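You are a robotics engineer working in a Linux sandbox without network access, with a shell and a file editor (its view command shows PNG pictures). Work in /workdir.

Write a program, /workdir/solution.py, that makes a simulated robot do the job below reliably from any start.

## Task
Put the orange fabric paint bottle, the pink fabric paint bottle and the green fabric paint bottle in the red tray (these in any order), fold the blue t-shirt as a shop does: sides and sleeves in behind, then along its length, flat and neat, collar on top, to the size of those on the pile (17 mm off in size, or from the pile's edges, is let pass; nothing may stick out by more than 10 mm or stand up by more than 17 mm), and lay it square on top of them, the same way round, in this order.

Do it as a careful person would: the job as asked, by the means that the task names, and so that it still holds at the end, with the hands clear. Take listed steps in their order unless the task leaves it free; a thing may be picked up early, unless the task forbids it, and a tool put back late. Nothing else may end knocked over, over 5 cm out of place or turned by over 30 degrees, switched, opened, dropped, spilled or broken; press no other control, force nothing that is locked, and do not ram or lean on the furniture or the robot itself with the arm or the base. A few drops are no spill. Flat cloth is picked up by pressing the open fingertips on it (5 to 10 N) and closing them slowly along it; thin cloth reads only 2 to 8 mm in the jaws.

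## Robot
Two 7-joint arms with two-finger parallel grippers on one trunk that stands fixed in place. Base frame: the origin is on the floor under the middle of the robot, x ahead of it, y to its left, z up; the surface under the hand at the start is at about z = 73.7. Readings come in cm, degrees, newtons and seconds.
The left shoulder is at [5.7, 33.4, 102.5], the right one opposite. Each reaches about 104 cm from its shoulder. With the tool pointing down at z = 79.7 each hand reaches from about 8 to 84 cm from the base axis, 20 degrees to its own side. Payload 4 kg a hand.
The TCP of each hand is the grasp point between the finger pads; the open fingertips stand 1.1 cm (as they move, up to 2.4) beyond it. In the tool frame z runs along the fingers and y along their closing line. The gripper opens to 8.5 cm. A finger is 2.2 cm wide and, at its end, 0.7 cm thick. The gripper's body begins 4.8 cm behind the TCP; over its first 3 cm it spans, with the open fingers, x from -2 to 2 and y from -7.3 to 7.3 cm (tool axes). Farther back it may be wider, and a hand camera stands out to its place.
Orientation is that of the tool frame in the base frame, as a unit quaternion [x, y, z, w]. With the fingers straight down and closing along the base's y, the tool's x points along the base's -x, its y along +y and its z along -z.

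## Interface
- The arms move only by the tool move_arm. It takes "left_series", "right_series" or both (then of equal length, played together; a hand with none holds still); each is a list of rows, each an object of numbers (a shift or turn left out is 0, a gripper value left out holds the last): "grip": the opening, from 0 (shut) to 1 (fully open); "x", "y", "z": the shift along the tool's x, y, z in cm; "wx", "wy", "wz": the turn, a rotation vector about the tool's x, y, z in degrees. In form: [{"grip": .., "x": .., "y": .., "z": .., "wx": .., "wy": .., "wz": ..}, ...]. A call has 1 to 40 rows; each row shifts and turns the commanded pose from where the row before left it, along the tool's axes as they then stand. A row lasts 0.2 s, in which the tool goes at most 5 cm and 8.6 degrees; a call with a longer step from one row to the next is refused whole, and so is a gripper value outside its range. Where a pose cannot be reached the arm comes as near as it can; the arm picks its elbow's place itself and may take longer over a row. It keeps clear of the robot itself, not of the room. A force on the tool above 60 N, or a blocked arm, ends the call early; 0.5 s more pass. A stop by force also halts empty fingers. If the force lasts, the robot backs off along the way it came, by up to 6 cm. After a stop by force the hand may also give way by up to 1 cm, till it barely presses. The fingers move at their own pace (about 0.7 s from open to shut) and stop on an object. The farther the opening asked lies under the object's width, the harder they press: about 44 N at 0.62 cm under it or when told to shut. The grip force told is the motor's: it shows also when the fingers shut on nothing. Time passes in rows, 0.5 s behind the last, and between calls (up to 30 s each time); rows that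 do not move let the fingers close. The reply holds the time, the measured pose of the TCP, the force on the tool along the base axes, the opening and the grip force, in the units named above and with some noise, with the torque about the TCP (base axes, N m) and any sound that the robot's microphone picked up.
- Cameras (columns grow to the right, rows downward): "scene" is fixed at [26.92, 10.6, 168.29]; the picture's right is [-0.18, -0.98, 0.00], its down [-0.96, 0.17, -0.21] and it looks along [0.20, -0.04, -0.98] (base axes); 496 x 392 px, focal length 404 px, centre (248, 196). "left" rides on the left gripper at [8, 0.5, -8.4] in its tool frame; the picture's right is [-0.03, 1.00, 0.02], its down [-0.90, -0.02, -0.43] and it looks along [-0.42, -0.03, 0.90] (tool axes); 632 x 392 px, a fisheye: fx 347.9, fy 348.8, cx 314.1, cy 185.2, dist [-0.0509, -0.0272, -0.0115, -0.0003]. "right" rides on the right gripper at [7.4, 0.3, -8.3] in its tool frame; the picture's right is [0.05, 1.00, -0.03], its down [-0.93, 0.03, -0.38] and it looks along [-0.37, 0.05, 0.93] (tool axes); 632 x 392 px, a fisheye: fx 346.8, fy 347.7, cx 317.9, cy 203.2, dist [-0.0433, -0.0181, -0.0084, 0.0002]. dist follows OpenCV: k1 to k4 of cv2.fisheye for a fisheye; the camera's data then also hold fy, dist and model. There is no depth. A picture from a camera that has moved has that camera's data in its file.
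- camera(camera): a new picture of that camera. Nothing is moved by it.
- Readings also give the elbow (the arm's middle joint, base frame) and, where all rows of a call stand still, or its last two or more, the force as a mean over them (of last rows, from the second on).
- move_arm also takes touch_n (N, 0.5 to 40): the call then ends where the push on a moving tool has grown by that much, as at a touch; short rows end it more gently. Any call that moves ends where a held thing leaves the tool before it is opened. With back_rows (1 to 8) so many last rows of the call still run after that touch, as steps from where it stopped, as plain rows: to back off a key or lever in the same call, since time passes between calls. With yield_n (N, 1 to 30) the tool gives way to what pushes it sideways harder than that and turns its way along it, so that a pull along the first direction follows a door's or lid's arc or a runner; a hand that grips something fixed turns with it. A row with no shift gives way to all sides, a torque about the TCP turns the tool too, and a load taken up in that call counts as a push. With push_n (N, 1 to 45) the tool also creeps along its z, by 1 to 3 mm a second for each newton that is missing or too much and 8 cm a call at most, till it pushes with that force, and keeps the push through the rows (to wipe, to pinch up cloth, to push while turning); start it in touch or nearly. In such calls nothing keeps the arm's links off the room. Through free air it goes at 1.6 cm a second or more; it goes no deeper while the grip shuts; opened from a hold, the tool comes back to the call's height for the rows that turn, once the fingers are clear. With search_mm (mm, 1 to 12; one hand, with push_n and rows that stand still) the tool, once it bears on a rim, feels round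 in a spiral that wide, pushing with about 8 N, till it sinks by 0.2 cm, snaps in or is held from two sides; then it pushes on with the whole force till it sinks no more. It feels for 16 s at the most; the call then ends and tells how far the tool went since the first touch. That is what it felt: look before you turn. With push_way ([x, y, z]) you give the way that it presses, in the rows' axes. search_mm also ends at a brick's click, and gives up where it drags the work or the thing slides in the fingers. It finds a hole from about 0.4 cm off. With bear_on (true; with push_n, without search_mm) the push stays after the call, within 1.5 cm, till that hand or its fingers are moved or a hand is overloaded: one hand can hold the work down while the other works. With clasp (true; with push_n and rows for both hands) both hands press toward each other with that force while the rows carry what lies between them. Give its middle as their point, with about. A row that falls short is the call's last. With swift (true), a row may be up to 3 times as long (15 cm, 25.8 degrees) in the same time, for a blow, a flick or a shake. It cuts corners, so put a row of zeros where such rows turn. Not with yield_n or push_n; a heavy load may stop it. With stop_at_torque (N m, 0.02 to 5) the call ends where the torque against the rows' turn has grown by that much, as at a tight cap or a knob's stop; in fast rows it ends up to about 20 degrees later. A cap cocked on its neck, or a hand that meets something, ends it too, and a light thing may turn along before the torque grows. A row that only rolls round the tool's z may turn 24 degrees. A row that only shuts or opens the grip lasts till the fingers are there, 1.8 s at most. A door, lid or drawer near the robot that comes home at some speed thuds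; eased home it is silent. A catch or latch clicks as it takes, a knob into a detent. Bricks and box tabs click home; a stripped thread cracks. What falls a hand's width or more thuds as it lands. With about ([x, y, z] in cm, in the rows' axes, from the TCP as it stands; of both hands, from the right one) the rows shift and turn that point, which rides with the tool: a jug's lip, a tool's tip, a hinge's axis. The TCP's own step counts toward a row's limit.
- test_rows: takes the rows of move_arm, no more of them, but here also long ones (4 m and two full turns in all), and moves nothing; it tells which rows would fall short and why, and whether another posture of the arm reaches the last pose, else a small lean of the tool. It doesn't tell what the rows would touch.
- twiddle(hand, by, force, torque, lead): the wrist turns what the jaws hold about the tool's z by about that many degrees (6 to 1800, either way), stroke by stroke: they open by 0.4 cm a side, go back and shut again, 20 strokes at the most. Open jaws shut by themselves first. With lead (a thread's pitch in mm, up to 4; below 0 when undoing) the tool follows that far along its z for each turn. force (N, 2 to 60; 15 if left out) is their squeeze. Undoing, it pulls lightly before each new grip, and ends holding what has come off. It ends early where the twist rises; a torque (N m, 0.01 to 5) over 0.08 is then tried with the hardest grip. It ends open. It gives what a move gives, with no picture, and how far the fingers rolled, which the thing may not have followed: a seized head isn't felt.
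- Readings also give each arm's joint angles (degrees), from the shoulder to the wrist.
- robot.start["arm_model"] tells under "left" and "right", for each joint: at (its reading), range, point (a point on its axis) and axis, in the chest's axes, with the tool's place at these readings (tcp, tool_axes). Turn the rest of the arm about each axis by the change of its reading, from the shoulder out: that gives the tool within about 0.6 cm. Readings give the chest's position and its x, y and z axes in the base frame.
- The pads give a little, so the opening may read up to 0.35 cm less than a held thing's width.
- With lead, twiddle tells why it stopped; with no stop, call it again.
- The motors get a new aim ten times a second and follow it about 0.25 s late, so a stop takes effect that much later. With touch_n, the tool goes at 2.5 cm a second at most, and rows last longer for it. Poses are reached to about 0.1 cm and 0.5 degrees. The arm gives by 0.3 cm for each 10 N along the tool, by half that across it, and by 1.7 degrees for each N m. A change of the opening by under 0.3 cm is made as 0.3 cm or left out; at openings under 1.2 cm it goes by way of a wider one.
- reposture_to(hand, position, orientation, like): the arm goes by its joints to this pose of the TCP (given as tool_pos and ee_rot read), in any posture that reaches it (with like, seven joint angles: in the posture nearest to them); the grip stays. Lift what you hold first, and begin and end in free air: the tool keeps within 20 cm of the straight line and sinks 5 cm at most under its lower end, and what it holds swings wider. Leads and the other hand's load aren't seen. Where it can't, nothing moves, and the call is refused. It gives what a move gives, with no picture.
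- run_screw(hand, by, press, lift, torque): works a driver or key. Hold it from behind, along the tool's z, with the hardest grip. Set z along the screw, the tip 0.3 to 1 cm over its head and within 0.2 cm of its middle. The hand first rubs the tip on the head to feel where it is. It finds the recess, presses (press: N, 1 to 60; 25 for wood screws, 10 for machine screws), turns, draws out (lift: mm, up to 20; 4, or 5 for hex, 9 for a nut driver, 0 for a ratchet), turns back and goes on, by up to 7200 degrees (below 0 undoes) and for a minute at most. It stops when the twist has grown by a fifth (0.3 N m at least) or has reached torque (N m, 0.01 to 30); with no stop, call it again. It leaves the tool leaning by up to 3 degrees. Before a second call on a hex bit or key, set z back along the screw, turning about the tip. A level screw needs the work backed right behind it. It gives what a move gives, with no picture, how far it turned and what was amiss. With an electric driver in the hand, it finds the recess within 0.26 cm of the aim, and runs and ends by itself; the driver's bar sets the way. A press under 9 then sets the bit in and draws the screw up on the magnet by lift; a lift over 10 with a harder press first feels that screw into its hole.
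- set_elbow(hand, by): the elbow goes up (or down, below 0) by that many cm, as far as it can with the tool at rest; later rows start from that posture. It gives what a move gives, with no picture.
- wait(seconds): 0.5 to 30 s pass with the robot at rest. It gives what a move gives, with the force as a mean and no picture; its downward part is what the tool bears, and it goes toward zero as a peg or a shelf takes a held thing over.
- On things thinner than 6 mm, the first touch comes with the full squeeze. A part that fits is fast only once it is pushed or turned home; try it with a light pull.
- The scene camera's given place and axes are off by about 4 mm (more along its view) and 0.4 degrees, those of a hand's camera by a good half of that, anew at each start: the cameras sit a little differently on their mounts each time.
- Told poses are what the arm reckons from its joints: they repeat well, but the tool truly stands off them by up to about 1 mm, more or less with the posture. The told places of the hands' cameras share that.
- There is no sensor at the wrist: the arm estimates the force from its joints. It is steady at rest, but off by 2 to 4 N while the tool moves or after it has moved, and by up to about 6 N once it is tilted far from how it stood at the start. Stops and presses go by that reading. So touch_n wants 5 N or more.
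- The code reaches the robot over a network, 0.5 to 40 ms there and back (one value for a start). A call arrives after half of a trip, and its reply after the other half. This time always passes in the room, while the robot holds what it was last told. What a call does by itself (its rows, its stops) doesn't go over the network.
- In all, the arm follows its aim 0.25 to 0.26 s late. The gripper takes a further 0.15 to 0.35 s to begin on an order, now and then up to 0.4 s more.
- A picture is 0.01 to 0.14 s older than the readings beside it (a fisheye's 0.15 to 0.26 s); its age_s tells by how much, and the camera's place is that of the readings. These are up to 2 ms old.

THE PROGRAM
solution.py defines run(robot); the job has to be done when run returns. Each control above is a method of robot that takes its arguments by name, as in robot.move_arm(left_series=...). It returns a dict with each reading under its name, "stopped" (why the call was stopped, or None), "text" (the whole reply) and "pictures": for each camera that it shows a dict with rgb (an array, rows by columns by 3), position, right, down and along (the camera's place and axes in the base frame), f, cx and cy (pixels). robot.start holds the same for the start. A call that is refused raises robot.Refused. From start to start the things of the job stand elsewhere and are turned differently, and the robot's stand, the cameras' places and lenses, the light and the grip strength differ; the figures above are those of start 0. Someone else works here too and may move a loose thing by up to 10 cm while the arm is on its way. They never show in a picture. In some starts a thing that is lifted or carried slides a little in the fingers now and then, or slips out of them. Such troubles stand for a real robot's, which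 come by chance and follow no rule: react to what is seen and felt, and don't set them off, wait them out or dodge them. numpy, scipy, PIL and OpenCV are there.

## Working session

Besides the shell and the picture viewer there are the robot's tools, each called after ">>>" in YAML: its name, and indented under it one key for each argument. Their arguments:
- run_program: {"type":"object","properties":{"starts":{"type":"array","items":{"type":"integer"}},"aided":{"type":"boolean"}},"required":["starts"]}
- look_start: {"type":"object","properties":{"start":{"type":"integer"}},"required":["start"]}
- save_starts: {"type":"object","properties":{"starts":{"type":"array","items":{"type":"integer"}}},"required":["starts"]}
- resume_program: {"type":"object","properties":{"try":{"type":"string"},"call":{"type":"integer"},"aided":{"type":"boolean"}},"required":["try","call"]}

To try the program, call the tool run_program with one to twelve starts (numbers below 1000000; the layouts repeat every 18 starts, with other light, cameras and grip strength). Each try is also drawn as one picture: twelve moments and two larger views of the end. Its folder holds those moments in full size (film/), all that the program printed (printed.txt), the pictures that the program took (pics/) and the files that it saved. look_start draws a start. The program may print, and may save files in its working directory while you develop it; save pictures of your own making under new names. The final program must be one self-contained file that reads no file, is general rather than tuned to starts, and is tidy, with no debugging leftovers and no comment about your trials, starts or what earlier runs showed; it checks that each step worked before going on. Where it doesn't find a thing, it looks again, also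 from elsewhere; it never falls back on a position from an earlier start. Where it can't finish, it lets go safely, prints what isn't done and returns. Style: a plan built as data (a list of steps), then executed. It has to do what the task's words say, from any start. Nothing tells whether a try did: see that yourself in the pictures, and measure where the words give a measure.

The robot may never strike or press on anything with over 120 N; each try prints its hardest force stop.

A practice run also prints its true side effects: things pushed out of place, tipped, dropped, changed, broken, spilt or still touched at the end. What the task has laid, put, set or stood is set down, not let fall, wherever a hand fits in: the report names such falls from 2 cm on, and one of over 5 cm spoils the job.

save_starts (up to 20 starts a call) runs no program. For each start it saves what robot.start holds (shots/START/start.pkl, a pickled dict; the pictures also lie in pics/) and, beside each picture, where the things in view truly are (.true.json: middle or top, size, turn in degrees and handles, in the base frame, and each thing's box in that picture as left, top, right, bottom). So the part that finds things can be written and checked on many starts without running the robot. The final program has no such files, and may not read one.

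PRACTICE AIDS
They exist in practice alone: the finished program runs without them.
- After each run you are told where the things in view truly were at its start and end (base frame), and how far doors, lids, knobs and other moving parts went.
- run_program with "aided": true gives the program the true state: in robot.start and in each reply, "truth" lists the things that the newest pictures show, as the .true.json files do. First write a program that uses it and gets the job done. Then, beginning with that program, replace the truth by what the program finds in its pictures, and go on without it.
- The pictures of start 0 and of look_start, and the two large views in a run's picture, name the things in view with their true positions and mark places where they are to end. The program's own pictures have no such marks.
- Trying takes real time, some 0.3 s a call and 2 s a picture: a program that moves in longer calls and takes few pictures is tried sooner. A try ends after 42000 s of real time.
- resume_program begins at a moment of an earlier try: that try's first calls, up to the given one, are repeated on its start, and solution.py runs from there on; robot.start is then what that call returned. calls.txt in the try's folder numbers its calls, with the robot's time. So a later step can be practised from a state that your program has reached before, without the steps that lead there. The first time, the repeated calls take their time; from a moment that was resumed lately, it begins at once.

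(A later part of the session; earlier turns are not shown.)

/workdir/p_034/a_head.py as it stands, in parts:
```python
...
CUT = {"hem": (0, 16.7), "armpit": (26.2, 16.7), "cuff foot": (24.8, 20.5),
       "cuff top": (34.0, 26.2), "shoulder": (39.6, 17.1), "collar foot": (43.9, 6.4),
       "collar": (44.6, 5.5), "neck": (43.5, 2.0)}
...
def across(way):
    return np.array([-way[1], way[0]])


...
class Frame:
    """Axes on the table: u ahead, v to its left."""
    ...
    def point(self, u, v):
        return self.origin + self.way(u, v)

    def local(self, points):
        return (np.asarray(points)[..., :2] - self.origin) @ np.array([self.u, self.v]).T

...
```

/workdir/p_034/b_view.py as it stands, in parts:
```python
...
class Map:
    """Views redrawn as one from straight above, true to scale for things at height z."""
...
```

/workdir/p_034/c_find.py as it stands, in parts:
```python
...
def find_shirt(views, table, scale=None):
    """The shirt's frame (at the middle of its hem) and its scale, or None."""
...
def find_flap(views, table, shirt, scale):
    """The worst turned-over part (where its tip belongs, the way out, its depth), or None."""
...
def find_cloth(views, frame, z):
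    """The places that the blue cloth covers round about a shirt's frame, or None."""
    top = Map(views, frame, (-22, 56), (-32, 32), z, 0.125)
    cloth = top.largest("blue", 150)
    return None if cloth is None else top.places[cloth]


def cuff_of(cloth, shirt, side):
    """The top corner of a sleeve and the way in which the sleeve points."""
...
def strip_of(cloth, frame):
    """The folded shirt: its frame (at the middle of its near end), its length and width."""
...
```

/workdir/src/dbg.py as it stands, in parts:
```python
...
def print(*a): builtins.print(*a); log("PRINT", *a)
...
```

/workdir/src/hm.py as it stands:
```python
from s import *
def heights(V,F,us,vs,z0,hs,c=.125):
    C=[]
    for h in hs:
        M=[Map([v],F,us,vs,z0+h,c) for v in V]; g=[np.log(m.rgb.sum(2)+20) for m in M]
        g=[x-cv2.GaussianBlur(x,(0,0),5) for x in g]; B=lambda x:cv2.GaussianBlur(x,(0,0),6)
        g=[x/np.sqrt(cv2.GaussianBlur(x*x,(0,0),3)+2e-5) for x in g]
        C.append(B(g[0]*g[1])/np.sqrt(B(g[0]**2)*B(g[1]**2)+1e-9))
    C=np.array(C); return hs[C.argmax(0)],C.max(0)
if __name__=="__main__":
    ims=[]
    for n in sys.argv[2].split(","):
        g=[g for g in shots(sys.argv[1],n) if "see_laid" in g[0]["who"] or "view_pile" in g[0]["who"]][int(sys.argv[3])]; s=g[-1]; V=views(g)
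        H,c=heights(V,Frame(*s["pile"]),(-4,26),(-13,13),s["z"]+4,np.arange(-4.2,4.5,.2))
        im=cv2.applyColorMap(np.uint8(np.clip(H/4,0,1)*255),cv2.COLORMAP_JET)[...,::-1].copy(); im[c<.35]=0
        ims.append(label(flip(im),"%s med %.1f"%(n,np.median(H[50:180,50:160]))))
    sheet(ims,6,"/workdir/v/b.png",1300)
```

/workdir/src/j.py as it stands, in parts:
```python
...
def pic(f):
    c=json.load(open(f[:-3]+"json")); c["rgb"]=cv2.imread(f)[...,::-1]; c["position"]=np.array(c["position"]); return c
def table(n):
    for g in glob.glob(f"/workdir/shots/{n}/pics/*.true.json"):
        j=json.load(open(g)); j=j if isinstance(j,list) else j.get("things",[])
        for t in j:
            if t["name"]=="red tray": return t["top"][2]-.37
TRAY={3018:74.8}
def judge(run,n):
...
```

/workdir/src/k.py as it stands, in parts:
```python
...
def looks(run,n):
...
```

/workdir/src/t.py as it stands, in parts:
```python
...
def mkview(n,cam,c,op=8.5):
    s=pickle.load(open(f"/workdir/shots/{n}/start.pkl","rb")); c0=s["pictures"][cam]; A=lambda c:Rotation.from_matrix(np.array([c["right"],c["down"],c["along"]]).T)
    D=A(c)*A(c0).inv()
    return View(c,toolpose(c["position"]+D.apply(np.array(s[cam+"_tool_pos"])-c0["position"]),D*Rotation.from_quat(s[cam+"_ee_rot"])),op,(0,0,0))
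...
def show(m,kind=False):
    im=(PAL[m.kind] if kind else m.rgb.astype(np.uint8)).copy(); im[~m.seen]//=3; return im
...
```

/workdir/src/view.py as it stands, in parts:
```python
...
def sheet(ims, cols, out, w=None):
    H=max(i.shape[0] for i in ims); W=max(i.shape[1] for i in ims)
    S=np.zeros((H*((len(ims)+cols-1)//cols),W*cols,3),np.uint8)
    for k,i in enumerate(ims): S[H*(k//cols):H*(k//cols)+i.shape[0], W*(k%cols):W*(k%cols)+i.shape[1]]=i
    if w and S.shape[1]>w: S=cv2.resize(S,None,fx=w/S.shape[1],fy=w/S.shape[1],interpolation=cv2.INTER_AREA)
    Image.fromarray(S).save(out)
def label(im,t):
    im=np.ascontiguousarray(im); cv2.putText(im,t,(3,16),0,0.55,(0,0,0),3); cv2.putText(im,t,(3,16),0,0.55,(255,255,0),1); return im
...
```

```bash
cd /workdir/src; sed -i 's/TRAY={3018:74.8}/TRAY={3018:74.8,3035:73.4}/' j.py; python3 j.py 039; cp ../v/a.png ../v/b.png; python3 k.py 039:{1039,3021,3025,3031,3032,3033,3034,3037,3039} | grep -v -E " [135] pile"; python3 k.py 039:30{35,36,38} | grep -v -E " [135] pile"; cd ..; for d in runs/039_*; do echo -n "${d##*start}:$(ls $d/pics | grep -c left.png) "; done
```

```text
1039 L13 looks 2 size 23.5x19.8 turn +5.1 | out: fold +0.5 collar +0.7 r +1.2 l -0.0 | height med 2.2 p99 3.2 (61%) 
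3021 L15 looks 2 size 23.3x17.9 turn -0.9 | out: fold -0.1 collar +1.1 r -0.3 l -0.4 | height med 3.0 p99 4.4 (70%) 
3025 L1  looks 2 size 22.5x18.6 turn -1.8 | out: fold -0.2 collar +0.4 r +0.2 l -0.2 | height med 2.0 p99 3.8 (80%) 
3031 L7  looks 2 size 22.7x18.2 turn +1.9 | out: fold +0.2 collar +0.2 r +0.0 l -0.4 | height med 2.2 p99 3.4 (84%) 
3032 L8  looks 2 size 23.5x18.3 turn +1.4 | out: fold +0.5 collar +0.7 r +0.2 l -0.5 | height med 2.4 p99 3.8 (79%) 
3033 L9  looks 2 size 22.6x17.7 turn +0.3 | out: fold +0.8 collar -0.5 r -0.3 l -0.6 | height med 2.0 p99 3.2 (75%) 
3034 L10 looks 2 size 23.7x18.8 turn -2.0 | out: fold +0.1 collar +1.3 r +0.1 l +0.1 | height med 2.8 p99 3.8 (76%) 
3035 L11 looks 4 size 22.4x18.4 turn -0.9 | out: fold +0.7 collar -0.6 r -0.2 l -0.0 | height med 1.6 p99 3.8 (73%) 
3036 L12 looks 4 size 22.8x18.2 turn +0.7 | out: fold +0.3 collar +0.2 r -0.5 l +0.1 | height med 2.0 p99 3.0 (63%) 
3037 L13 looks 2 size 22.7x18.5 turn -2.0 | out: fold +0.9 collar -0.5 r +0.1 l -0.2 | height med 2.6 p99 3.2 (72%) 
3038 L14 looks 4 size 23.2x18.3 turn +1.3 | out: fold -0.2 collar +1.1 r -0.3 l -0.0 | height med 2.4 p99 4.2 (76%) 
3039 L15 looks 2 size 23.4x17.6 turn -4.5 | out: fold +0.7 collar +0.4 r -0.8 l -0.2 | height med 3.0 p99 4.2 (71%) 
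1039 2 pile 20.6x18.0 laid 21.6x18.5 turn +5.4 du [-1.2  0.5 -0.9  0.8] dv [-1.1 -1.4  1.   0.6]
3021 2 pile 21.1x18.1 laid 22.2x17.4 turn -1.5 du [ 0.3 -0.1  0.8  0.3] dv [-0.2  0.5 -0.8 -0. ]
3025 2 pile 20.6x18.0 laid 21.6x17.9 turn -1.7 du [ 0.4 -0.2  0.8  0.3] dv [-0.2 -0.1 -0.8 -0.7]
3031 2 pile 20.8x17.9 laid 21.6x17.8 turn +2.6 du [-0.5  0.3 -0.3  0.5] dv [-0.5 -0.3  0.5  0.6]
3032 2 pile 20.8x18.0 laid 22.1x17.8 turn +1.3 du [-0.9 -0.4 -0.1  0.3] dv [-0.9 -0.6 -0.4 -0.1]
3033 2 pile 20.6x17.8 laid 21.0x17.5 turn +0.5 du [-0.9 -0.7 -1.  -0.9] dv [-0.3 -0.  -0.1  0.2]
3034 2 pile 20.9x18.0 laid 22.7x18.1 turn -2.1 du [ 0.2 -0.5  1.3  0.7] dv [ 0.2  0.2 -0.6 -0.7]
3037 2 pile 20.8x18.2 laid 21.5x18.1 turn -1.8 du [-0.6 -1.2 -0.5 -1.1] dv [ 0.2  0.3 -0.5 -0.4]
3039 2 pile 21.0x18.2 laid 22.2x17.0 turn -1.4 du [-0.5 -1.   0.1 -0.4] dv [ 0.   1.2 -0.5  0.7]
3035 2 pile 20.7x17.9 laid 22.5x17.9 turn +2.3 du [-0.   0.7  1.2  1.9] dv [-0.2 -0.2  0.7  0.7]
3035 4 pile 20.7x17.9 laid 21.5x18.1 turn -0.6 du [-0.6 -0.8 -0.3 -0.5] dv [ 0.4  0.2  0.2 -0.1]
3036 2 pile 20.8x17.8 laid 22.6x17.5 turn +3.3 du [-1.   0.   0.1  1.2] dv [-0.2  0.1  1.1  1.4]
3036 4 pile 20.8x17.8 laid 21.5x17.9 turn +1.1 du [-0.5 -0.1 -0.4 -0. ] dv [ 0.1 -0.   0.5  0.4]
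3038 2 pile 20.8x18.2 laid 22.6x18.4 turn -1.7 du [ 0.5 -0.   1.7  1.1] dv [ 0.4  0.2 -0.3 -0.5]
3038 4 pile 20.8x18.2 laid 21.6x18.0 turn +0.8 du [0.1 0.3 0.3 0.6] dv [-0.2  0.   0.1  0.3]
1039:17 3021:17 3025:17 3031:23 3032:17 3033:17 3034:17 3035:17 3036:17 3037:17 3038:17 3039:17 
```

View /workdir/v/b.png

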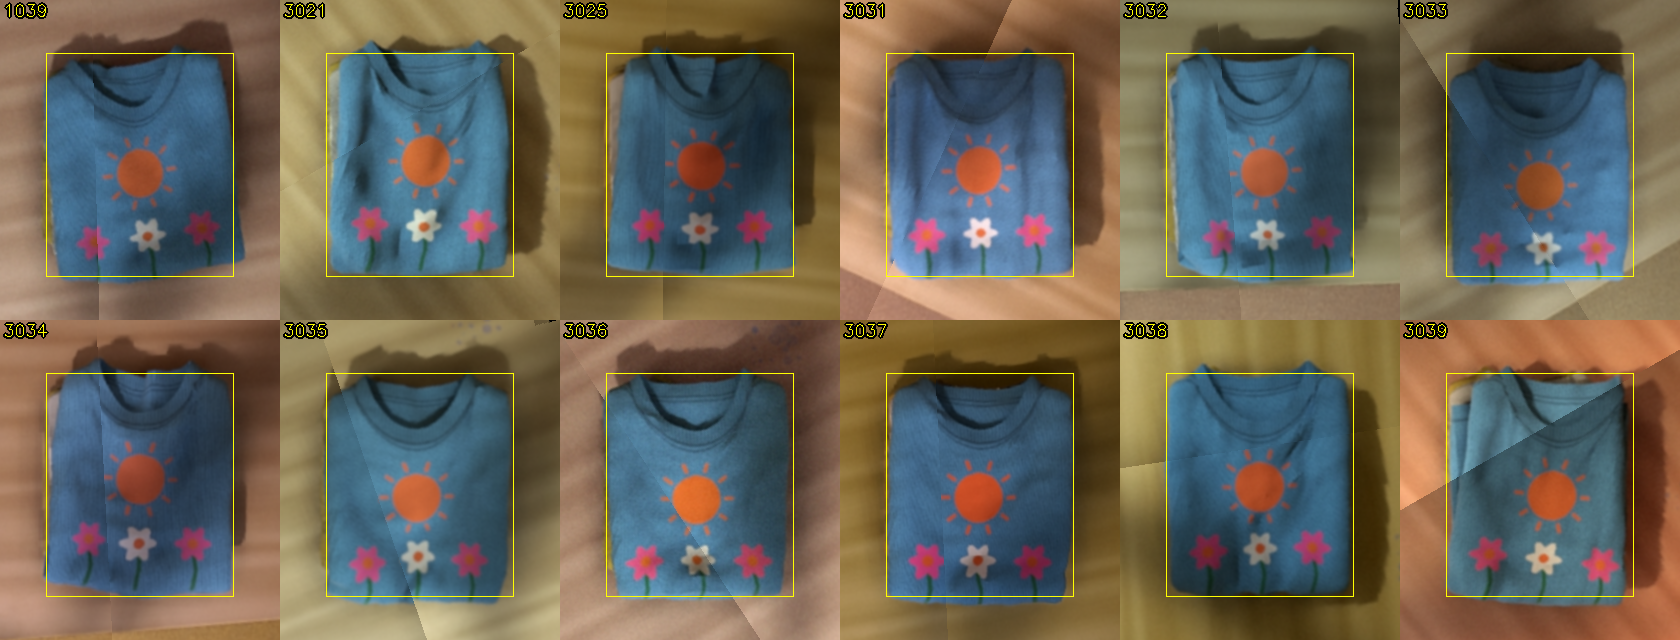

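```bash
cd /workdir/src && cat > q5.py <<'E'
"""q5.py RUN:start...: strip, packet, laid"""
from k import *
ims=[]
for arg in sys.argv[1:]:
    run,n=arg.split(":"); n=int(n); z,(F,L,W),before,pk,Ls=looks(run,n)
    fs=sorted(glob.glob(f"/workdir/runs/{run}_start{n}/pics/*_right.png")); k=len(fs)-2*len(Ls)-8
    V=[mkview(n,"right",pic(f)) for f in fs[k:k+2]]; S0=Frame((V[0].place+V[1].place)[:2]/2-(22,4),0)
    S,l,w=strip_of(find_cloth(V,S0,z+.8),S0); u,v=S.local(find_cloth(V,S0,z+.8)).T
    print(n,"strip %.1f"%l," ".join("u%d:%.1f/%.1f"%(c,v[abs(u-c)<.3].max(),v[abs(u-c)<.3].min()) for c in (2,10,20,30,35,40)))
    a=flip(show(Map(V,S,(-2,48),(-12,12),z+.8,.1))); b=flip(show(Map(pk,S,(20,47),(-12,12),z+1.2,.108))); c=flip(show(Map(Ls[0],F,(-3,24),(-12,12),z+5.5,.108)))
    ims.append(label(np.hstack([a,np.vstack([b,c])[:500]]),f"{run}:{n}"))
sheet(ims,4,"/workdir/v/a.png",1850)
E
python3 q5.py 039:3039 039:3021 034:3021 039:3034
```

```text
3039 strip 43.0 u2:8.1/-8.6 u10:8.8/-8.7 u20:8.7/-8.5 u30:8.1/-7.9 u35:7.8/-7.9 u40:7.4/-7.8
3021 strip 42.5 u2:8.5/-8.5 u10:8.7/-8.7 u20:8.8/-9.0 u30:8.9/-8.7 u35:8.7/-8.6 u40:8.3/-8.8
3021 strip 42.6 u2:8.4/-8.6 u10:8.7/-8.7 u20:8.9/-9.1 u30:9.0/-8.8 u35:8.8/-8.6 u40:8.4/-9.0
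3034 strip 42.3 u2:8.7/-8.6 u10:9.0/-8.9 u20:8.9/-9.3 u30:9.3/-9.0 u35:9.4/-9.3 u40:9.4/-9.2
```

View /workdir/v/a.png

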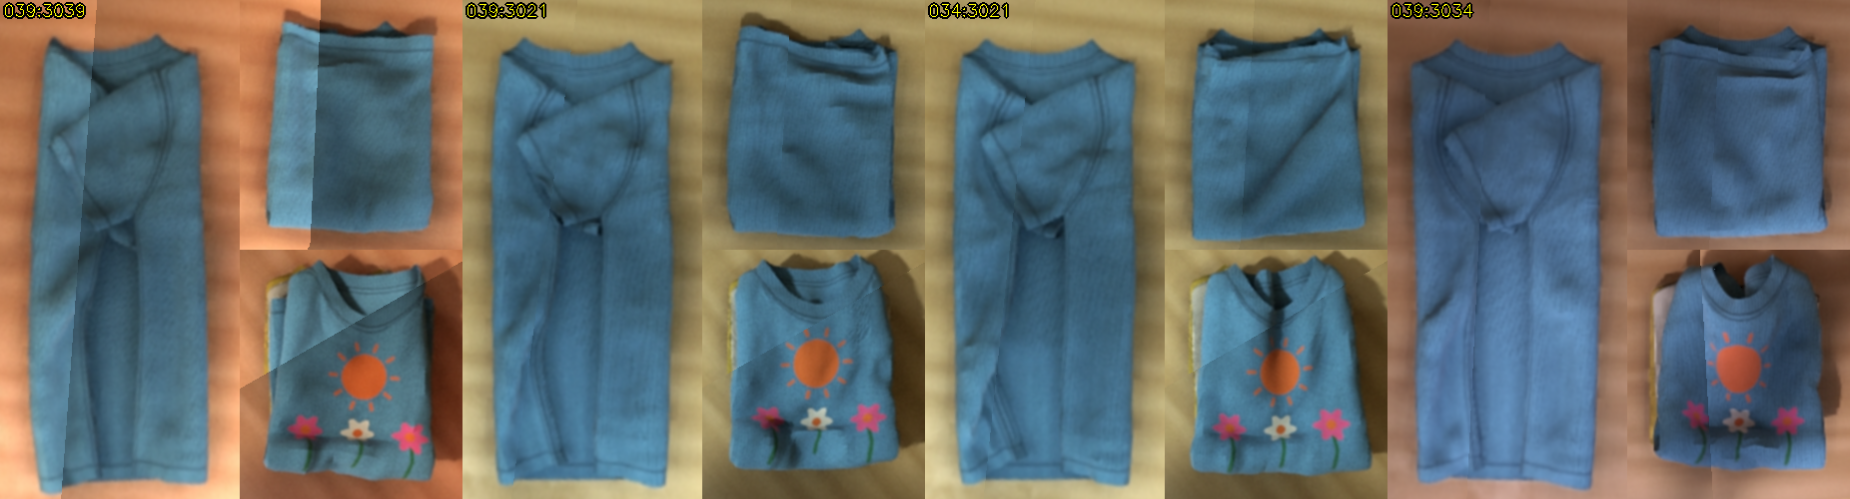

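```bash
cd /workdir/src && cat > q6.py <<'E'
from k import *
run,n=sys.argv[1].split(":"); n=int(n); z=table(n)
fs=sorted(glob.glob(f"/workdir/runs/{run}_start{n}/pics/*_right.png"))[9:]; V=[mkview(n,"right",pic(f)) for f in fs]; G=[]; i=0
while len(G)<int(sys.argv[2]):
    two=V[i+1].place[1]-V[i].place[1]>18 and abs(V[i+1].place[0]-V[i].place[0])<6; G.append((fs[i][-13:-10],V[i:i+1+two])); i+=1+two
ims=[]
for name,g in G:
    if len(g)==2:
        S,k=find_shirt(g,z); fl=find_flap(g,z,S,k); print(name,S.origin.round(1),round(S.yaw,1),round(k,3),fl and [S.local(fl[0]).round(1),round(fl[2],1)])
    im=show(Map(g,S,(14,48),(-4,30),z+.3,.11)); P=lambda p:(int((S.local(p)[1]+4)/.11),int((S.local(p)[0]-14)/.11))
    cv2.polylines(im,[np.int32([P(S.point(u*k,v*k)) for u,v in CUT.values()])],False,(255,255,0),1)
    if len(g)==1:
        c,o=cuff_of(find_cloth(g,S,z+.3),S,1); inner=c+2*across(o)-4.75*o; cv2.circle(im,P(c),3,(255,0,0),-1); cv2.line(im,P(inner),P(inner+3.3*o),(255,0,0),2); print(name,"cuff",S.local(c).round(1))
    ims.append(label(flip(im),name))
sheet(ims,5,"/workdir/v/a.png",1550)
E
python3 q6.py 039:3039 8
```

```text
128 [ 40.5 -12.2] 6.1 1.004 [array([34., 26.]), np.float64(8.6)]
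136 [42.8 -7.4] 9.8 1.003 [array([33.9, 26.1]), np.float64(3.2)]
146 [42.8 -7.5] 9.8 1.004 None
151 [42.8 -7.5] 9.9 1.004 None
163 cuff [30.7 22.1]
166 cuff [30.7 22.1]
177 cuff [24.9  8. ]
181 [42.4 -6.7] 9.6 1.01 [array([33.1, 26.4]), np.float64(20.3)]
```

View /workdir/v/a.png

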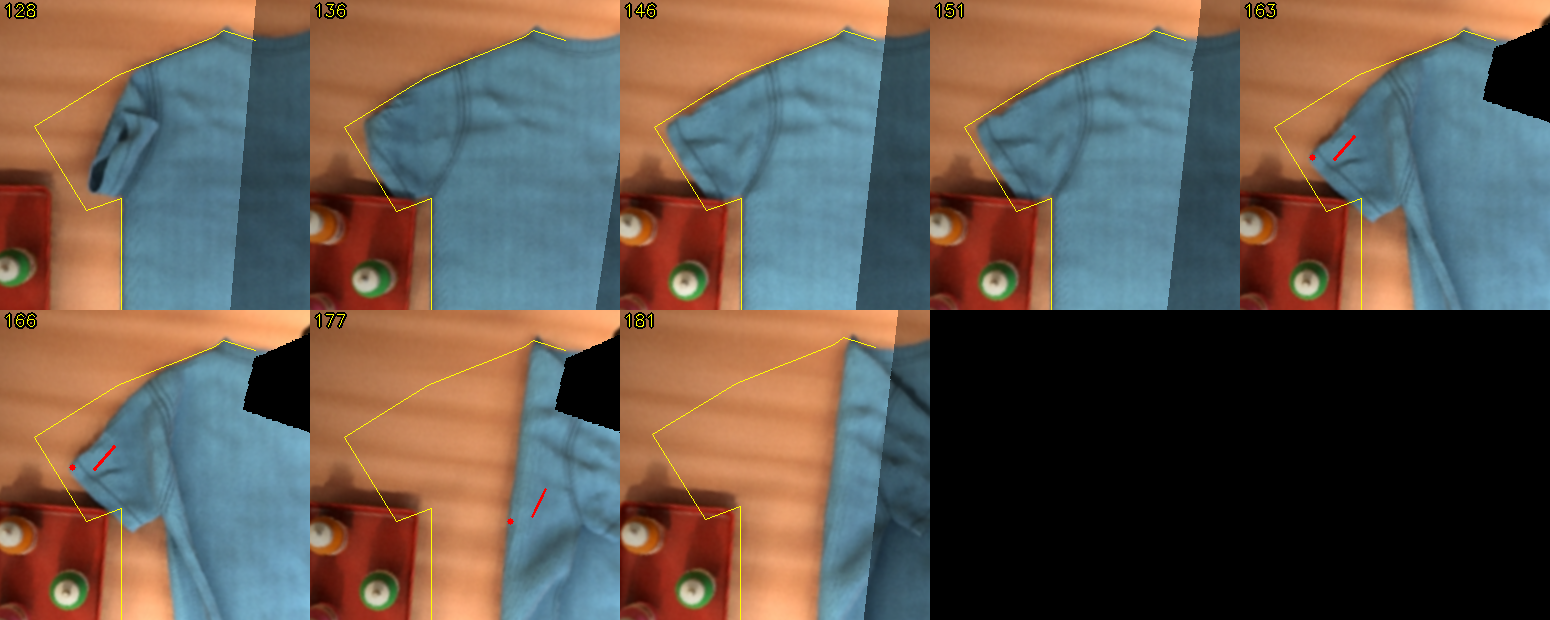

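```bash
cd /workdir/src && python3 q5.py $(ls -d ../runs/0{29,31,34,39}_* | sed 's/.*runs.//;s/_start/:/') | awk '{split($4,a,"[:/]");split($6,b,"[:/]");split($9,c,"[:/]"); printf "%s(L%d) %.1f %.1f %.1f; ", $1,$1%18,a[2]-a[3],b[2]-b[3],c[2]-c[3]}'
```

```text
3006(L0) 14.8 17.2 19.1; 3007(L1) 15.3 16.7 18.2; 3008(L2) 17.1 18.1 18.1; 3009(L3) 16.9 18.5 18.9; 3010(L4) 16.6 18.0 18.7; 3011(L5) 17.2 18.1 16.7; 3012(L6) 15.7 18.0 17.7; 3013(L7) 16.1 17.8 18.0; 3014(L8) 17.1 18.3 19.0; 3015(L9) 17.1 17.9 17.5; 3016(L10) 16.5 17.6 18.1; 3017(L11) 15.8 17.7 18.1; 3018(L12) 16.5 17.9 18.7; 3019(L13) 15.2 16.9 18.6; 3020(L14) 17.5 18.4 18.7; 3021(L15) 17.0 18.0 17.4; 3022(L16) 15.7 16.9 18.4; 3023(L17) 16.5 18.5 18.8; 3024(L0) 14.8 17.0 18.8; 3025(L1) 16.8 17.5 17.3; 3026(L2) 17.3 18.3 18.5; 3027(L3) 15.9 17.7 17.9; 3028(L4) 14.9 17.1 18.6; 3029(L5) 16.6 18.2 18.3; 3030(L6) 16.9 17.9 18.6; 3031(L7) 16.9 18.2 18.1; 1039(L13) 16.8 18.3 19.0; 3021(L15) 17.0 17.8 17.1; 3025(L1) 16.9 17.9 18.2; 3031(L7) 16.7 17.9 17.9; 3032(L8) 15.9 17.5 18.6; 3033(L9) 16.2 17.2 17.8; 3034(L10) 17.3 18.2 18.6; 3035(L11) 16.3 17.7 18.9; 3036(L12) 15.5 17.1 18.3; 3037(L13) 16.3 17.7 18.8; 3038(L14) 17.0 18.5 18.7; 3039(L15) 16.7 17.2 15.2; 
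```

>>> run_program:
  starts: [3040,3041,3042,3043,3044,3045,3046,3047,3048,3049,3050,3051]

```text
start 3040: the program ran to its end; ended at 427 s after 222 calls; force stops 0; side effects: none; picture: runs/041_start3040/film.png
truly, at the start (base frame, cm): fabric paint bottle middle [31.9, 20.4, 78.5], turned -178.0 degrees; red tray top [47.1, 18.2, 73.8], turned -89.0 degrees; fabric paint bottle middle [36.7, 29.7, 78.5], turned -7.0 degrees; fabric paint bottle middle [45.3, 7.6, 78.5], turned -78.0 degrees; blue t-shirt middle [52.0, -12.5, 73.6], its own corners (two of the hem, then the upper outer ends) [[29.0, -29.3, 73.5], [35.1, -9.1, 75.7], [62.7, 13.2, 73.6], [63.9, -37.2, 73.7]], the middle of its top edge [72.1, -11.8, 73.5], 100% lying open; bottle tray middle [47.1, 18.2, 74.4], turned -89.0 degrees; ribbon reel middle [80.4, 47.9, 74.5], turned -142.0 degrees
truly, at the end (base frame, cm): fabric paint bottle middle [50.5, 21.0, 78.9], turned 158.0 degrees; red tray top [47.1, 18.2, 73.8], turned -89.0 degrees; fabric paint bottle middle [43.0, 21.0, 78.9], turned -44.0 degrees; fabric paint bottle middle [46.3, 15.9, 78.9], turned -27.0 degrees; blue t-shirt middle [45.2, -51.5, 78.3], its own corners (two of the hem, then the upper outer ends) [[55.3, -48.3, 78.2], [54.9, -53.0, 78.1], [48.4, -45.6, 78.6], [48.3, -57.7, 78.4]], the middle of its top edge [57.0, -51.0, 77.6], 27% lying open; folded white t-shirt middle [47.1, -51.6, 76.1]; folded yellow t-shirt middle [47.8, -50.9, 74.3]; bottle tray middle [47.1, 18.2, 74.4], turned -89.0 degrees

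start 3041: the program ran to its end; ended at 432 s after 219 calls; force stops 0; side effects: none; picture: runs/041_start3041/film.png
truly, at the start (base frame, cm): fabric paint bottle middle [34.4, 14.6, 77.7], turned -113.0 degrees; red tray top [47.6, 15.4, 73.5], turned -90.0 degrees; fabric paint bottle middle [47.0, 25.3, 77.7], turned -109.0 degrees; fabric paint bottle middle [33.3, 7.7, 77.7], turned -101.0 degrees; blue t-shirt middle [51.6, -15.1, 73.5], its own corners (two of the hem, then the upper outer ends) [[28.8, -31.8, 73.3], [28.7, 1.5, 73.3], [63.8, 9.5, 73.4], [63.9, -39.4, 73.8]], the middle of its top edge [66.8, -15.9, 74.9], 98% lying open; bottle tray middle [47.6, 15.4, 74.2], turned -90.0 degrees
truly, at the end (base frame, cm): fabric paint bottle middle [51.3, 18.8, 78.1], turned -175.0 degrees; red tray top [47.6, 15.4, 73.5], turned -90.0 degrees; fabric paint bottle middle [43.3, 18.4, 78.1], turned -159.0 degrees; fabric paint bottle middle [46.9, 12.2, 78.1], turned -44.0 degrees; blue t-shirt middle [45.8, -61.0, 78.0], its own corners (two of the hem, then the upper outer ends) [[56.2, -58.4, 77.4], [56.0, -64.1, 77.8], [49.4, -55.0, 78.7], [48.2, -67.4, 78.1]], the middle of its top edge [57.6, -61.2, 77.3], 28% lying open; folded yellow t-shirt middle [48.3, -60.9, 74.1]; bottle tray middle [47.6, 15.4, 74.2], turned -90.0 degrees

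start 3042: the program ran to its end; ended at 465 s after 243 calls; force stops 0; side effects: none; picture: runs/041_start3042/film.png
truly, at the start (base frame, cm): fabric paint bottle middle [41.4, 22.6, 78.2], turned -169.0 degrees; red tray top [56.2, 20.8, 74.1], turned -84.0 degrees; fabric paint bottle middle [39.6, 10.8, 78.2], turned -84.0 degrees; fabric paint bottle middle [45.0, 16.5, 78.2], turned -98.0 degrees; blue t-shirt middle [63.0, -8.2, 74.0], its own corners (two of the hem, then the upper outer ends) [[42.3, -28.0, 73.9], [38.8, 5.0, 73.9], [72.4, 17.1, 73.9], [66.5, -17.3, 76.2]], the middle of its top edge [83.5, -7.1, 73.9], 97% lying open; bottle tray middle [56.2, 20.8, 74.8], turned -84.0 degrees
truly, at the end (base frame, cm): fabric paint bottle middle [59.6, 24.0, 78.7], turned 147.0 degrees; red tray top [56.3, 20.8, 74.1], turned -84.0 degrees; fabric paint bottle middle [51.5, 23.5, 78.6], turned -104.0 degrees; fabric paint bottle middle [55.7, 17.9, 78.7], turned -56.0 degrees; blue t-shirt middle [69.5, -51.2, 78.6], its own corners (two of the hem, then the upper outer ends) [[79.1, -49.6, 78.4], [78.2, -50.8, 78.1], [72.3, -44.2, 78.9], [72.9, -57.0, 78.3]], the middle of its top edge [81.1, -49.7, 77.9], 26% lying open; folded white t-shirt middle [70.7, -51.2, 76.4]; folded yellow t-shirt middle [71.3, -50.5, 74.6]; bottle tray middle [56.3, 20.8, 74.8], turned -84.0 degrees

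start 3043: the program ran to its end; ended at 444 s after 221 calls; force stops 0; side effects: none; picture: runs/041_start3043/film.png
truly, at the start (base frame, cm): fabric paint bottle middle [27.2, 15.5, 77.9], turned -88.0 degrees; red tray top [46.5, 12.1, 73.7], turned -94.0 degrees; fabric paint bottle middle [33.9, 14.5, 77.9], turned -78.0 degrees; fabric paint bottle middle [34.2, 2.8, 77.9], turned -78.0 degrees; blue t-shirt middle [48.7, -18.7, 73.6], its own corners (two of the hem, then the upper outer ends) [[25.0, -32.8, 74.7], [26.5, -0.8, 73.5], [61.7, 5.9, 73.6], [58.6, -44.5, 73.6]], the middle of its top edge [68.9, -19.9, 73.5], 100% lying open; bottle tray middle [46.5, 12.1, 74.5], turned -94.0 degrees
truly, at the end (base frame, cm): fabric paint bottle middle [50.4, 14.6, 78.3], turned -97.0 degrees; red tray top [46.5, 12.1, 73.7], turned -94.0 degrees; fabric paint bottle middle [42.2, 15.2, 78.3], turned -103.0 degrees; fabric paint bottle middle [45.5, 9.2, 78.3], turned -21.0 degrees; blue t-shirt middle [39.3, -56.4, 78.2], its own corners (two of the hem, then the upper outer ends) [[47.8, -55.0, 78.7], [49.9, -60.1, 77.8], [42.6, -50.3, 78.6], [42.4, -61.7, 78.1]], the middle of its top edge [51.3, -55.7, 77.5], 28% lying open; folded yellow t-shirt middle [40.9, -56.1, 74.3]; bottle tray middle [46.5, 12.1, 74.5], turned -94.0 degrees

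start 3044: the program ran to its end; ended at 505 s after 245 calls; force stops 0; side effects: none; picture: runs/041_start3044/film.png
truly, at the start (base frame, cm): fabric paint bottle middle [32.5, 13.3, 80.2], turned -84.0 degrees; red tray top [48.7, 8.0, 75.4], turned -97.0 degrees; fabric paint bottle middle [33.6, 8.5, 80.2], turned -105.0 degrees; fabric paint bottle middle [41.4, -1.3, 80.2], turned -93.0 degrees; blue t-shirt middle [49.2, -22.8, 75.2], its own corners (two of the hem, then the upper outer ends) [[24.7, -36.8, 75.1], [28.2, -3.7, 75.2], [63.8, 0.8, 75.2], [57.6, -48.7, 75.6]], the middle of its top edge [68.9, -25.4, 75.1], 100% lying open; bottle tray middle [48.7, 8.0, 76.0], turned -97.0 degrees
truly, at the end (base frame, cm): fabric paint bottle middle [53.1, 10.6, 80.6], turned -138.0 degrees; red tray top [48.7, 8.0, 75.4], turned -97.0 degrees; fabric paint bottle middle [44.7, 11.8, 80.6], turned -127.0 degrees; fabric paint bottle middle [47.5, 5.4, 80.6], turned -43.0 degrees; blue t-shirt middle [48.3, -65.2, 79.6], its own corners (two of the hem, then the upper outer ends) [[51.9, -75.0, 80.1], [48.2, -75.6, 79.7], [54.6, -67.7, 80.4], [43.1, -68.6, 79.6]], the middle of its top edge [50.8, -76.7, 79.7], 27% lying open

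start 3045: the program ran to its end; ended at 406 s after 211 calls; force stops 0; side effects: none; picture: runs/041_start3045/film.png
truly, at the start (base frame, cm): fabric paint bottle middle [54.9, 29.5, 78.6], turned 158.0 degrees; red tray top [59.3, 17.8, 74.3], turned -89.0 degrees; fabric paint bottle middle [42.8, 14.3, 78.6], turned -98.0 degrees; fabric paint bottle middle [56.4, 7.0, 78.6], turned -99.0 degrees; blue t-shirt middle [63.8, -12.6, 74.1], its own corners (two of the hem, then the upper outer ends) [[40.8, -29.6, 74.1], [40.4, 3.7, 74.1], [74.9, 12.8, 74.2], [75.6, -37.7, 74.2]], the middle of its top edge [84.0, -12.3, 74.1], 100% lying open; bottle tray middle [59.3, 17.8, 75.1], turned -89.0 degrees
truly, at the end (base frame, cm): fabric paint bottle middle [62.9, 20.1, 79.1], turned 124.0 degrees; red tray top [59.3, 17.8, 74.3], turned -89.0 degrees; fabric paint bottle middle [54.8, 20.2, 79.1], turned -122.0 degrees; fabric paint bottle middle [58.3, 15.4, 79.1], turned -56.0 degrees; blue t-shirt middle [62.5, -50.1, 78.8], its own corners (two of the hem, then the upper outer ends) [[72.7, -46.7, 78.6], [73.1, -50.3, 79.1], [64.4, -44.0, 79.6], [66.0, -55.5, 78.6]], the middle of its top edge [74.0, -48.4, 78.6], 27% lying open; folded white t-shirt middle [64.4, -50.1, 76.7]; folded yellow t-shirt middle [64.9, -49.4, 74.8]; bottle tray middle [59.3, 17.8, 75.1], turned -89.0 degrees

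start 3046: the program ran to its end; ended at 421 s after 211 calls; force stops 0; side effects: none; picture: runs/041_start3046/film.png
truly, at the start (base frame, cm): fabric paint bottle middle [44.1, 15.2, 77.7], turned -112.0 degrees; red tray top [60.2, 7.0, 73.5], turned -96.0 degrees; fabric paint bottle middle [52.4, -3.3, 77.7], turned -102.0 degrees; fabric paint bottle middle [42.6, -2.0, 77.7], turned -106.0 degrees; blue t-shirt middle [61.2, -23.8, 73.3], its own corners (two of the hem, then the upper outer ends) [[36.4, -38.0, 73.3], [39.8, -4.9, 73.4], [75.2, 0.1, 73.4], [70.0, -50.1, 73.4]], the middle of its top edge [81.3, -25.9, 73.3], 100% lying open; bottle tray middle [60.2, 7.0, 74.2], turned -96.0 degrees; folded white t-shirt middle [60.6, -62.1, 76.1]; folded yellow t-shirt middle [61.2, -61.4, 74.1]
truly, at the end (base frame, cm): fabric paint bottle middle [64.3, 9.2, 78.1], turned -140.0 degrees; red tray top [60.2, 6.9, 73.5], turned -96.0 degrees; fabric paint bottle middle [56.2, 10.0, 78.1], turned -124.0 degrees; fabric paint bottle middle [58.8, 4.0, 78.1], turned -52.0 degrees; blue t-shirt middle [59.0, -62.1, 78.1], its own corners (two of the hem, then the upper outer ends) [[68.5, -58.7, 78.5], [68.9, -63.9, 78.4], [62.4, -56.2, 78.4], [62.0, -67.9, 78.1]], the middle of its top edge [70.8, -61.6, 77.3], 27% lying open; folded white t-shirt middle [60.6, -62.1, 75.9]; folded yellow t-shirt middle [61.2, -61.4, 74.0]

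start 3047: the program ran to its end; ended at 519 s after 254 calls; force stops 0; side effects: none; picture: runs/041_start3047/film.png
truly, at the start (base frame, cm): fabric paint bottle middle [38.7, -0.5, 79.0], turned -179.0 degrees; red tray top [53.7, 1.7, 74.4], turned -93.0 degrees; fabric paint bottle middle [35.1, 7.5, 79.0], turned -30.0 degrees; fabric paint bottle middle [34.0, -8.2, 79.0], turned -91.0 degrees; blue t-shirt middle [56.1, -28.9, 74.3], its own corners (two of the hem, then the upper outer ends) [[41.0, -36.7, 76.7], [33.7, -11.2, 74.2], [68.9, -4.5, 74.3], [66.0, -54.8, 74.2]], the middle of its top edge [76.2, -30.1, 74.2], 100% lying open; bottle tray middle [53.7, 1.7, 75.1], turned -93.0 degrees
truly, at the end (base frame, cm): fabric paint bottle middle [57.7, 4.5, 79.4], turned 142.0 degrees; red tray top [53.7, 1.7, 74.4], turned -93.0 degrees; fabric paint bottle middle [49.5, 5.2, 79.4], turned -55.0 degrees; fabric paint bottle middle [52.6, -1.4, 79.4], turned -26.0 degrees; blue t-shirt middle [38.3, -72.9, 78.5], its own corners (two of the hem, then the upper outer ends) [[48.3, -77.2, 78.9], [44.8, -80.0, 78.7], [44.4, -70.2, 79.0], [37.8, -78.9, 78.6]], the middle of its top edge [48.2, -79.2, 78.4], 28% lying open; folded white t-shirt middle [39.5, -74.0, 76.6]; folded yellow t-shirt middle [40.3, -73.8, 74.8]

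start 3048: the program ran to its end; ended at 416 s after 218 calls; force stops 0; side effects: none; picture: runs/041_start3048/film.png
truly, at the start (base frame, cm): fabric paint bottle middle [40.8, 11.1, 78.2], turned -100.0 degrees; red tray top [58.1, 14.6, 73.5], turned -86.0 degrees; fabric paint bottle middle [39.3, 18.7, 78.2], turned -38.0 degrees; fabric paint bottle middle [49.4, 3.1, 78.2], turned -73.0 degrees; blue t-shirt middle [64.9, -15.1, 73.5], its own corners (two of the hem, then the upper outer ends) [[54.7, -18.4, 74.7], [40.2, -0.8, 73.3], [74.1, 10.6, 73.4], [77.9, -39.8, 73.4]], the middle of its top edge [84.8, -13.9, 73.3], 99% lying open; bottle tray middle [58.1, 14.6, 74.2], turned -86.0 degrees
truly, at the end (base frame, cm): fabric paint bottle middle [61.7, 18.3, 78.6], turned -132.0 degrees; red tray top [58.1, 14.6, 73.5], turned -86.0 degrees; fabric paint bottle middle [54.3, 17.7, 78.6], turned -64.0 degrees; fabric paint bottle middle [57.6, 11.5, 78.6], turned -27.0 degrees; blue t-shirt middle [62.2, -62.4, 78.1], its own corners (two of the hem, then the upper outer ends) [[64.4, -50.9, 78.0], [69.2, -53.5, 78.1], [58.1, -57.4, 78.4], [68.8, -62.9, 78.1]], the middle of its top edge [66.7, -52.2, 78.0], 27% lying open; folded white t-shirt middle [63.2, -60.5, 75.9]; folded yellow t-shirt middle [62.9, -59.6, 74.0]; bottle tray middle [58.1, 14.6, 74.2], turned -86.0 degrees

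start 3049: the program ran to its end; ended at 437 s after 218 calls; force stops 0; side effects: none; picture: runs/041_start3049/film.png
truly, at the start (base frame, cm): fabric paint bottle middle [44.7, 20.2, 80.1], turned -104.0 degrees; red tray top [42.9, 8.5, 75.3], turned -90.0 degrees; fabric paint bottle middle [28.5, 11.6, 80.1], turned 12.0 degrees; fabric paint bottle middle [28.2, 3.8, 80.1], turned -86.0 degrees; blue t-shirt middle [46.8, -22.0, 75.1], its own corners (two of the hem, then the upper outer ends) [[23.5, -38.5, 75.1], [23.7, -5.2, 75.1], [58.4, 3.1, 75.2], [58.1, -47.3, 75.2]], the middle of its top edge [67.1, -22.2, 75.0], 100% lying open; bottle tray middle [42.9, 8.5, 76.0], turned -90.0 degrees; ribbon reel middle [75.0, 37.9, 75.9], turned -102.0 degrees; tape roll middle [82.3, 30.3, 75.6], turned -97.0 degrees
truly, at the end (base frame, cm): fabric paint bottle middle [46.7, 11.5, 80.5], turned -139.0 degrees; red tray top [42.9, 8.5, 75.3], turned -90.0 degrees; fabric paint bottle middle [39.3, 11.5, 80.5], turned -21.0 degrees; fabric paint bottle middle [42.5, 5.7, 80.5], turned -18.0 degrees; blue t-shirt middle [35.6, -62.9, 79.7], its own corners (two of the hem, then the upper outer ends) [[44.7, -57.2, 79.8], [46.4, -61.0, 79.2], [37.0, -57.7, 80.3], [39.5, -66.3, 79.5]], the middle of its top edge [46.2, -58.8, 79.7], 27% lying open; folded white t-shirt middle [36.9, -62.0, 77.7]; folded yellow t-shirt middle [37.2, -61.1, 75.8]; ribbon reel middle [75.0, 37.9, 75.9], turned -102.0 degrees

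start 3050: the program ran to its end; ended at 425 s after 214 calls; force stops 0; side effects: none; picture: runs/041_start3050/film.png
truly, at the start (base frame, cm): fabric paint bottle middle [37.3, 18.8, 79.7], turned 65.0 degrees; red tray top [53.9, 11.2, 75.3], turned -93.0 degrees; fabric paint bottle middle [34.0, 8.5, 79.7], turned -102.0 degrees; fabric paint bottle middle [41.4, 2.8, 79.7], turned -81.0 degrees; blue t-shirt middle [56.4, -19.4, 75.2], its own corners (two of the hem, then the upper outer ends) [[32.3, -34.8, 75.1], [34.1, -1.6, 75.2], [69.2, 5.1, 75.3], [66.5, -45.3, 75.3]], the middle of its top edge [76.6, -20.5, 75.1], 100% lying open; bottle tray middle [53.9, 11.2, 76.0], turned -93.0 degrees; folded white t-shirt middle [42.0, -52.0, 77.9]; folded yellow t-shirt middle [42.6, -51.4, 75.9]
truly, at the end (base frame, cm): fabric paint bottle middle [57.8, 14.2, 80.1], turned 37.0 degrees; red tray top [53.9, 11.2, 75.3], turned -93.0 degrees; fabric paint bottle middle [50.6, 14.7, 80.1], turned -117.0 degrees; fabric paint bottle middle [53.0, 8.0, 80.1], turned -35.0 degrees; blue t-shirt middle [40.2, -51.4, 79.9], its own corners (two of the hem, then the upper outer ends) [[50.0, -50.0, 79.6], [50.2, -54.7, 79.8], [43.3, -45.8, 80.2], [42.7, -57.2, 79.7]], the middle of its top edge [51.9, -51.7, 79.8], 27% lying open; folded white t-shirt middle [41.9, -52.0, 77.7]; folded yellow t-shirt middle [42.6, -51.4, 75.9]

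start 3051: the program ran to its end; ended at 467 s after 236 calls; force stops 0; side effects: none; picture: runs/041_start3051/film.png
truly, at the start (base frame, cm): fabric paint bottle middle [33.5, 19.5, 79.2], turned 178.0 degrees; red tray top [46.9, 14.1, 75.1], turned -92.0 degrees; fabric paint bottle middle [28.0, 6.7, 79.2], turned -104.0 degrees; fabric paint bottle middle [38.6, 3.8, 79.2], turned -91.0 degrees; blue t-shirt middle [49.8, -16.8, 75.0], its own corners (two of the hem, then the upper outer ends) [[26.5, -32.5, 74.8], [27.4, 0.7, 74.8], [59.1, -6.2, 75.9], [61.2, -41.7, 74.9]], the middle of its top edge [69.9, -16.4, 74.8], 100% lying open; bottle tray middle [46.9, 14.1, 75.8], turned -92.0 degrees; ribbon reel middle [79.4, 43.5, 75.7], turned 76.0 degrees
truly, at the end (base frame, cm): fabric paint bottle middle [50.8, 17.3, 79.6], turned 151.0 degrees; red tray top [46.9, 14.1, 75.1], turned -92.0 degrees; fabric paint bottle middle [42.4, 17.6, 79.6], turned -120.0 degrees; fabric paint bottle middle [46.0, 10.8, 79.6], turned -45.0 degrees; blue t-shirt middle [35.7, -62.7, 79.6], its own corners (two of the hem, then the upper outer ends) [[46.5, -65.2, 79.7], [44.1, -69.3, 79.5], [41.0, -58.2, 80.3], [34.9, -69.3, 79.5]], the middle of its top edge [46.2, -68.1, 79.2], 27% lying open; folded white t-shirt middle [37.4, -63.7, 77.4]; folded yellow t-shirt middle [38.3, -63.5, 75.6]; bottle tray middle [46.9, 14.1, 75.8], turned -92.0 degrees
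```

>>> save_starts:
  starts: [3040,3041,3042,3043,3044,3045,3046,3047,3048,3049,3050,3051]

```text
shots/3040: start.pkl, pics/000_scene.true.json, pics/000_right.true.json, pics/000_left.true.json
shots/3041: start.pkl, pics/000_scene.true.json, pics/000_right.true.json, pics/000_left.true.json
shots/3042: start.pkl, pics/000_scene.true.json, pics/000_right.true.json, pics/000_left.true.json
shots/3043: start.pkl, pics/000_scene.true.json, pics/000_right.true.json, pics/000_left.true.json
shots/3044: start.pkl, pics/000_scene.true.json, pics/000_right.true.json, pics/000_left.true.json
shots/3045: start.pkl, pics/000_scene.true.json, pics/000_right.true.json, pics/000_left.true.json
shots/3046: start.pkl, pics/000_scene.true.json, pics/000_right.true.json, pics/000_left.true.json
shots/3047: start.pkl, pics/000_scene.true.json, pics/000_right.true.json, pics/000_left.true.json
shots/3048: start.pkl, pics/000_scene.true.json, pics/000_right.true.json, pics/000_left.true.json
shots/3049: start.pkl, pics/000_scene.true.json, pics/000_right.true.json, pics/000_left.true.json
shots/3050: start.pkl, pics/000_scene.true.json, pics/000_right.true.json, pics/000_left.true.json
shots/3051: start.pkl, pics/000_scene.true.json, pics/000_right.true.json, pics/000_left.true.json
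```

```bash
cd /workdir/src; cp ../solution.py ../p_034/solution_final_v3.py; python3 j.py 041; cp ../v/a.png ../v/b.png; python3 k.py 041:30{40..51} | grep -v -E " [135] pile"; cd ..; for d in runs/041_*; do echo -n "${d##*start}:$(ls $d/pics | grep -c left.png) "; done; cmp solution.py runs/041_start3051/solution.py && echo same
```

```text
3040 L16 looks 2 size 23.3x18.6 turn +0.6 | out: fold +0.6 collar +0.4 r +0.1 l -0.1 | height med 2.2 p99 4.4 (76%) 
3041 L17 looks 2 size 23.3x18.2 turn +0.8 | out: fold +0.6 collar +0.4 r -0.4 l -0.0 | height med 2.4 p99 3.6 (78%) 
3042 L0  looks 2 size 23.2x17.3 turn -0.0 | out: fold -0.1 collar +1.0 r -0.9 l -0.4 | height med 2.6 p99 3.6 (72%) 
3043 L1  looks 2 size 23.1x18.7 turn +1.4 | out: fold -0.4 collar +1.2 r -0.3 l +0.4 | height med 2.6 p99 3.2 (77%) 
3044 L2  looks 4 size 23.2x18.9 turn +2.5 | out: fold +0.3 collar +0.6 r -0.1 l +0.4 | height med 2.4 p99 3.6 (82%) 
3045 L3  looks 2 size 23.2x18.4 turn +1.2 | out: fold +0.5 collar +0.4 r -0.2 l -0.0 | height med 2.4 p99 3.0 (82%) 
3046 L4  looks 2 size 23.3x18.4 turn +1.4 | out: fold +0.4 collar +0.6 r +0.1 l -0.3 | height med 2.6 p99 4.2 (85%) 
3047 L5  looks 4 size 22.7x18.7 turn +1.8 | out: fold -0.3 collar +0.7 r +0.0 l +0.1 | height med 2.0 p99 3.2 (64%) 
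3048 L6  looks 2 size 22.8x18.5 turn +0.7 | out: fold +0.8 collar -0.3 r +0.2 l -0.3 | height med 1.6 p99 2.8 (83%) 
3049 L7  looks 2 size 21.5x18.7 turn -2.4 | out: fold -0.3 collar -0.5 r +0.6 l -0.5 | height med 1.6 p99 2.4 (82%) 
3050 L8  looks 2 size 23.3x18.6 turn +3.4 | out: fold +0.1 collar +0.9 r -0.2 l +0.2 | height med 2.2 p99 2.8 (75%) 
3051 L9  looks 2 size 23.6x18.2 turn +4.1 | out: fold +0.7 collar +0.6 r +0.0 l -0.4 | height med 2.6 p99 3.6 (79%) 
3040 2 pile 20.7x18.0 laid 21.9x18.3 turn +0.8 du [-0.6 -0.4 -0.1  0.2] dv [-0.2 -0.5  0.1 -0.2]
3041 2 pile 20.8x18.0 laid 21.9x17.9 turn +0.8 du [-0.5 -0.3 -0.1  0.2] dv [0.  0.1 0.3 0.4]
3042 2 pile 20.9x17.9 laid 21.8x17.1 turn -0.2 du [0.1 0.1 0.4 0.3] dv [-0.1  0.7 -0.1  0.6]
3043 2 pile 20.8x18.0 laid 22.2x18.4 turn +1.5 du [0.1 0.6 0.8 1.3] dv [ 0.2 -0.2  0.7  0.4]
3044 2 pile 21.0x17.9 laid 22.4x18.4 turn +6.0 du [-0.9  1.  -0.3  1.6] dv [-0.2 -0.6  2.1  1.7]
3044 4 pile 21.0x17.9 laid 21.5x18.2 turn +2.9 du [-0.4  0.5 -0.6  0.4] dv [-0.1 -0.3  1.   0.8]
3045 2 pile 20.6x18.0 laid 21.9x18.1 turn +1.2 du [-0.7 -0.3 -0.1  0.3] dv [-0.1 -0.2  0.4  0.3]
3046 2 pile 20.7x17.9 laid 21.9x18.3 turn +1.7 du [-0.5 -0.   0.   0.6] dv [-0.5 -0.8  0.2 -0.2]
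3047 2 pile 20.9x18.2 laid 22.2x18.1 turn +1.6 du [0.7 1.3 1.4 2. ] dv [-0.2 -0.1  0.4  0.5]
3047 4 pile 20.9x18.2 laid 21.5x18.1 turn +1.9 du [0.1 0.7 0.1 0.7] dv [-0.3 -0.2  0.4  0.5]
3048 2 pile 20.7x17.9 laid 21.1x18.0 turn +1.1 du [-0.7 -0.4 -0.9 -0.5] dv [-0.5 -0.6 -0.1 -0.2]
3049 2 pile 20.6x17.8 laid 21.2x18.0 turn -3.1 du [ 0.5 -0.5  0.5 -0.5] dv [ 0.1 -0.1 -1.1 -1.3]
3050 2 pile 20.9x18.0 laid 21.8x17.7 turn +3.5 du [-0.6  0.4 -0.4  0.7] dv [-0.5 -0.2  0.8  1.2]
3051 2 pile 20.9x18.1 laid 21.8x17.4 turn +4.0 du [-1.1  0.1 -0.8  0.4] dv [-1.3 -0.6  0.3  1. ]
3040:17 3041:17 3042:17 3043:17 3044:17 3045:17 3046:17 3047:17 3048:17 3049:17 3050:17 3051:21 same
```

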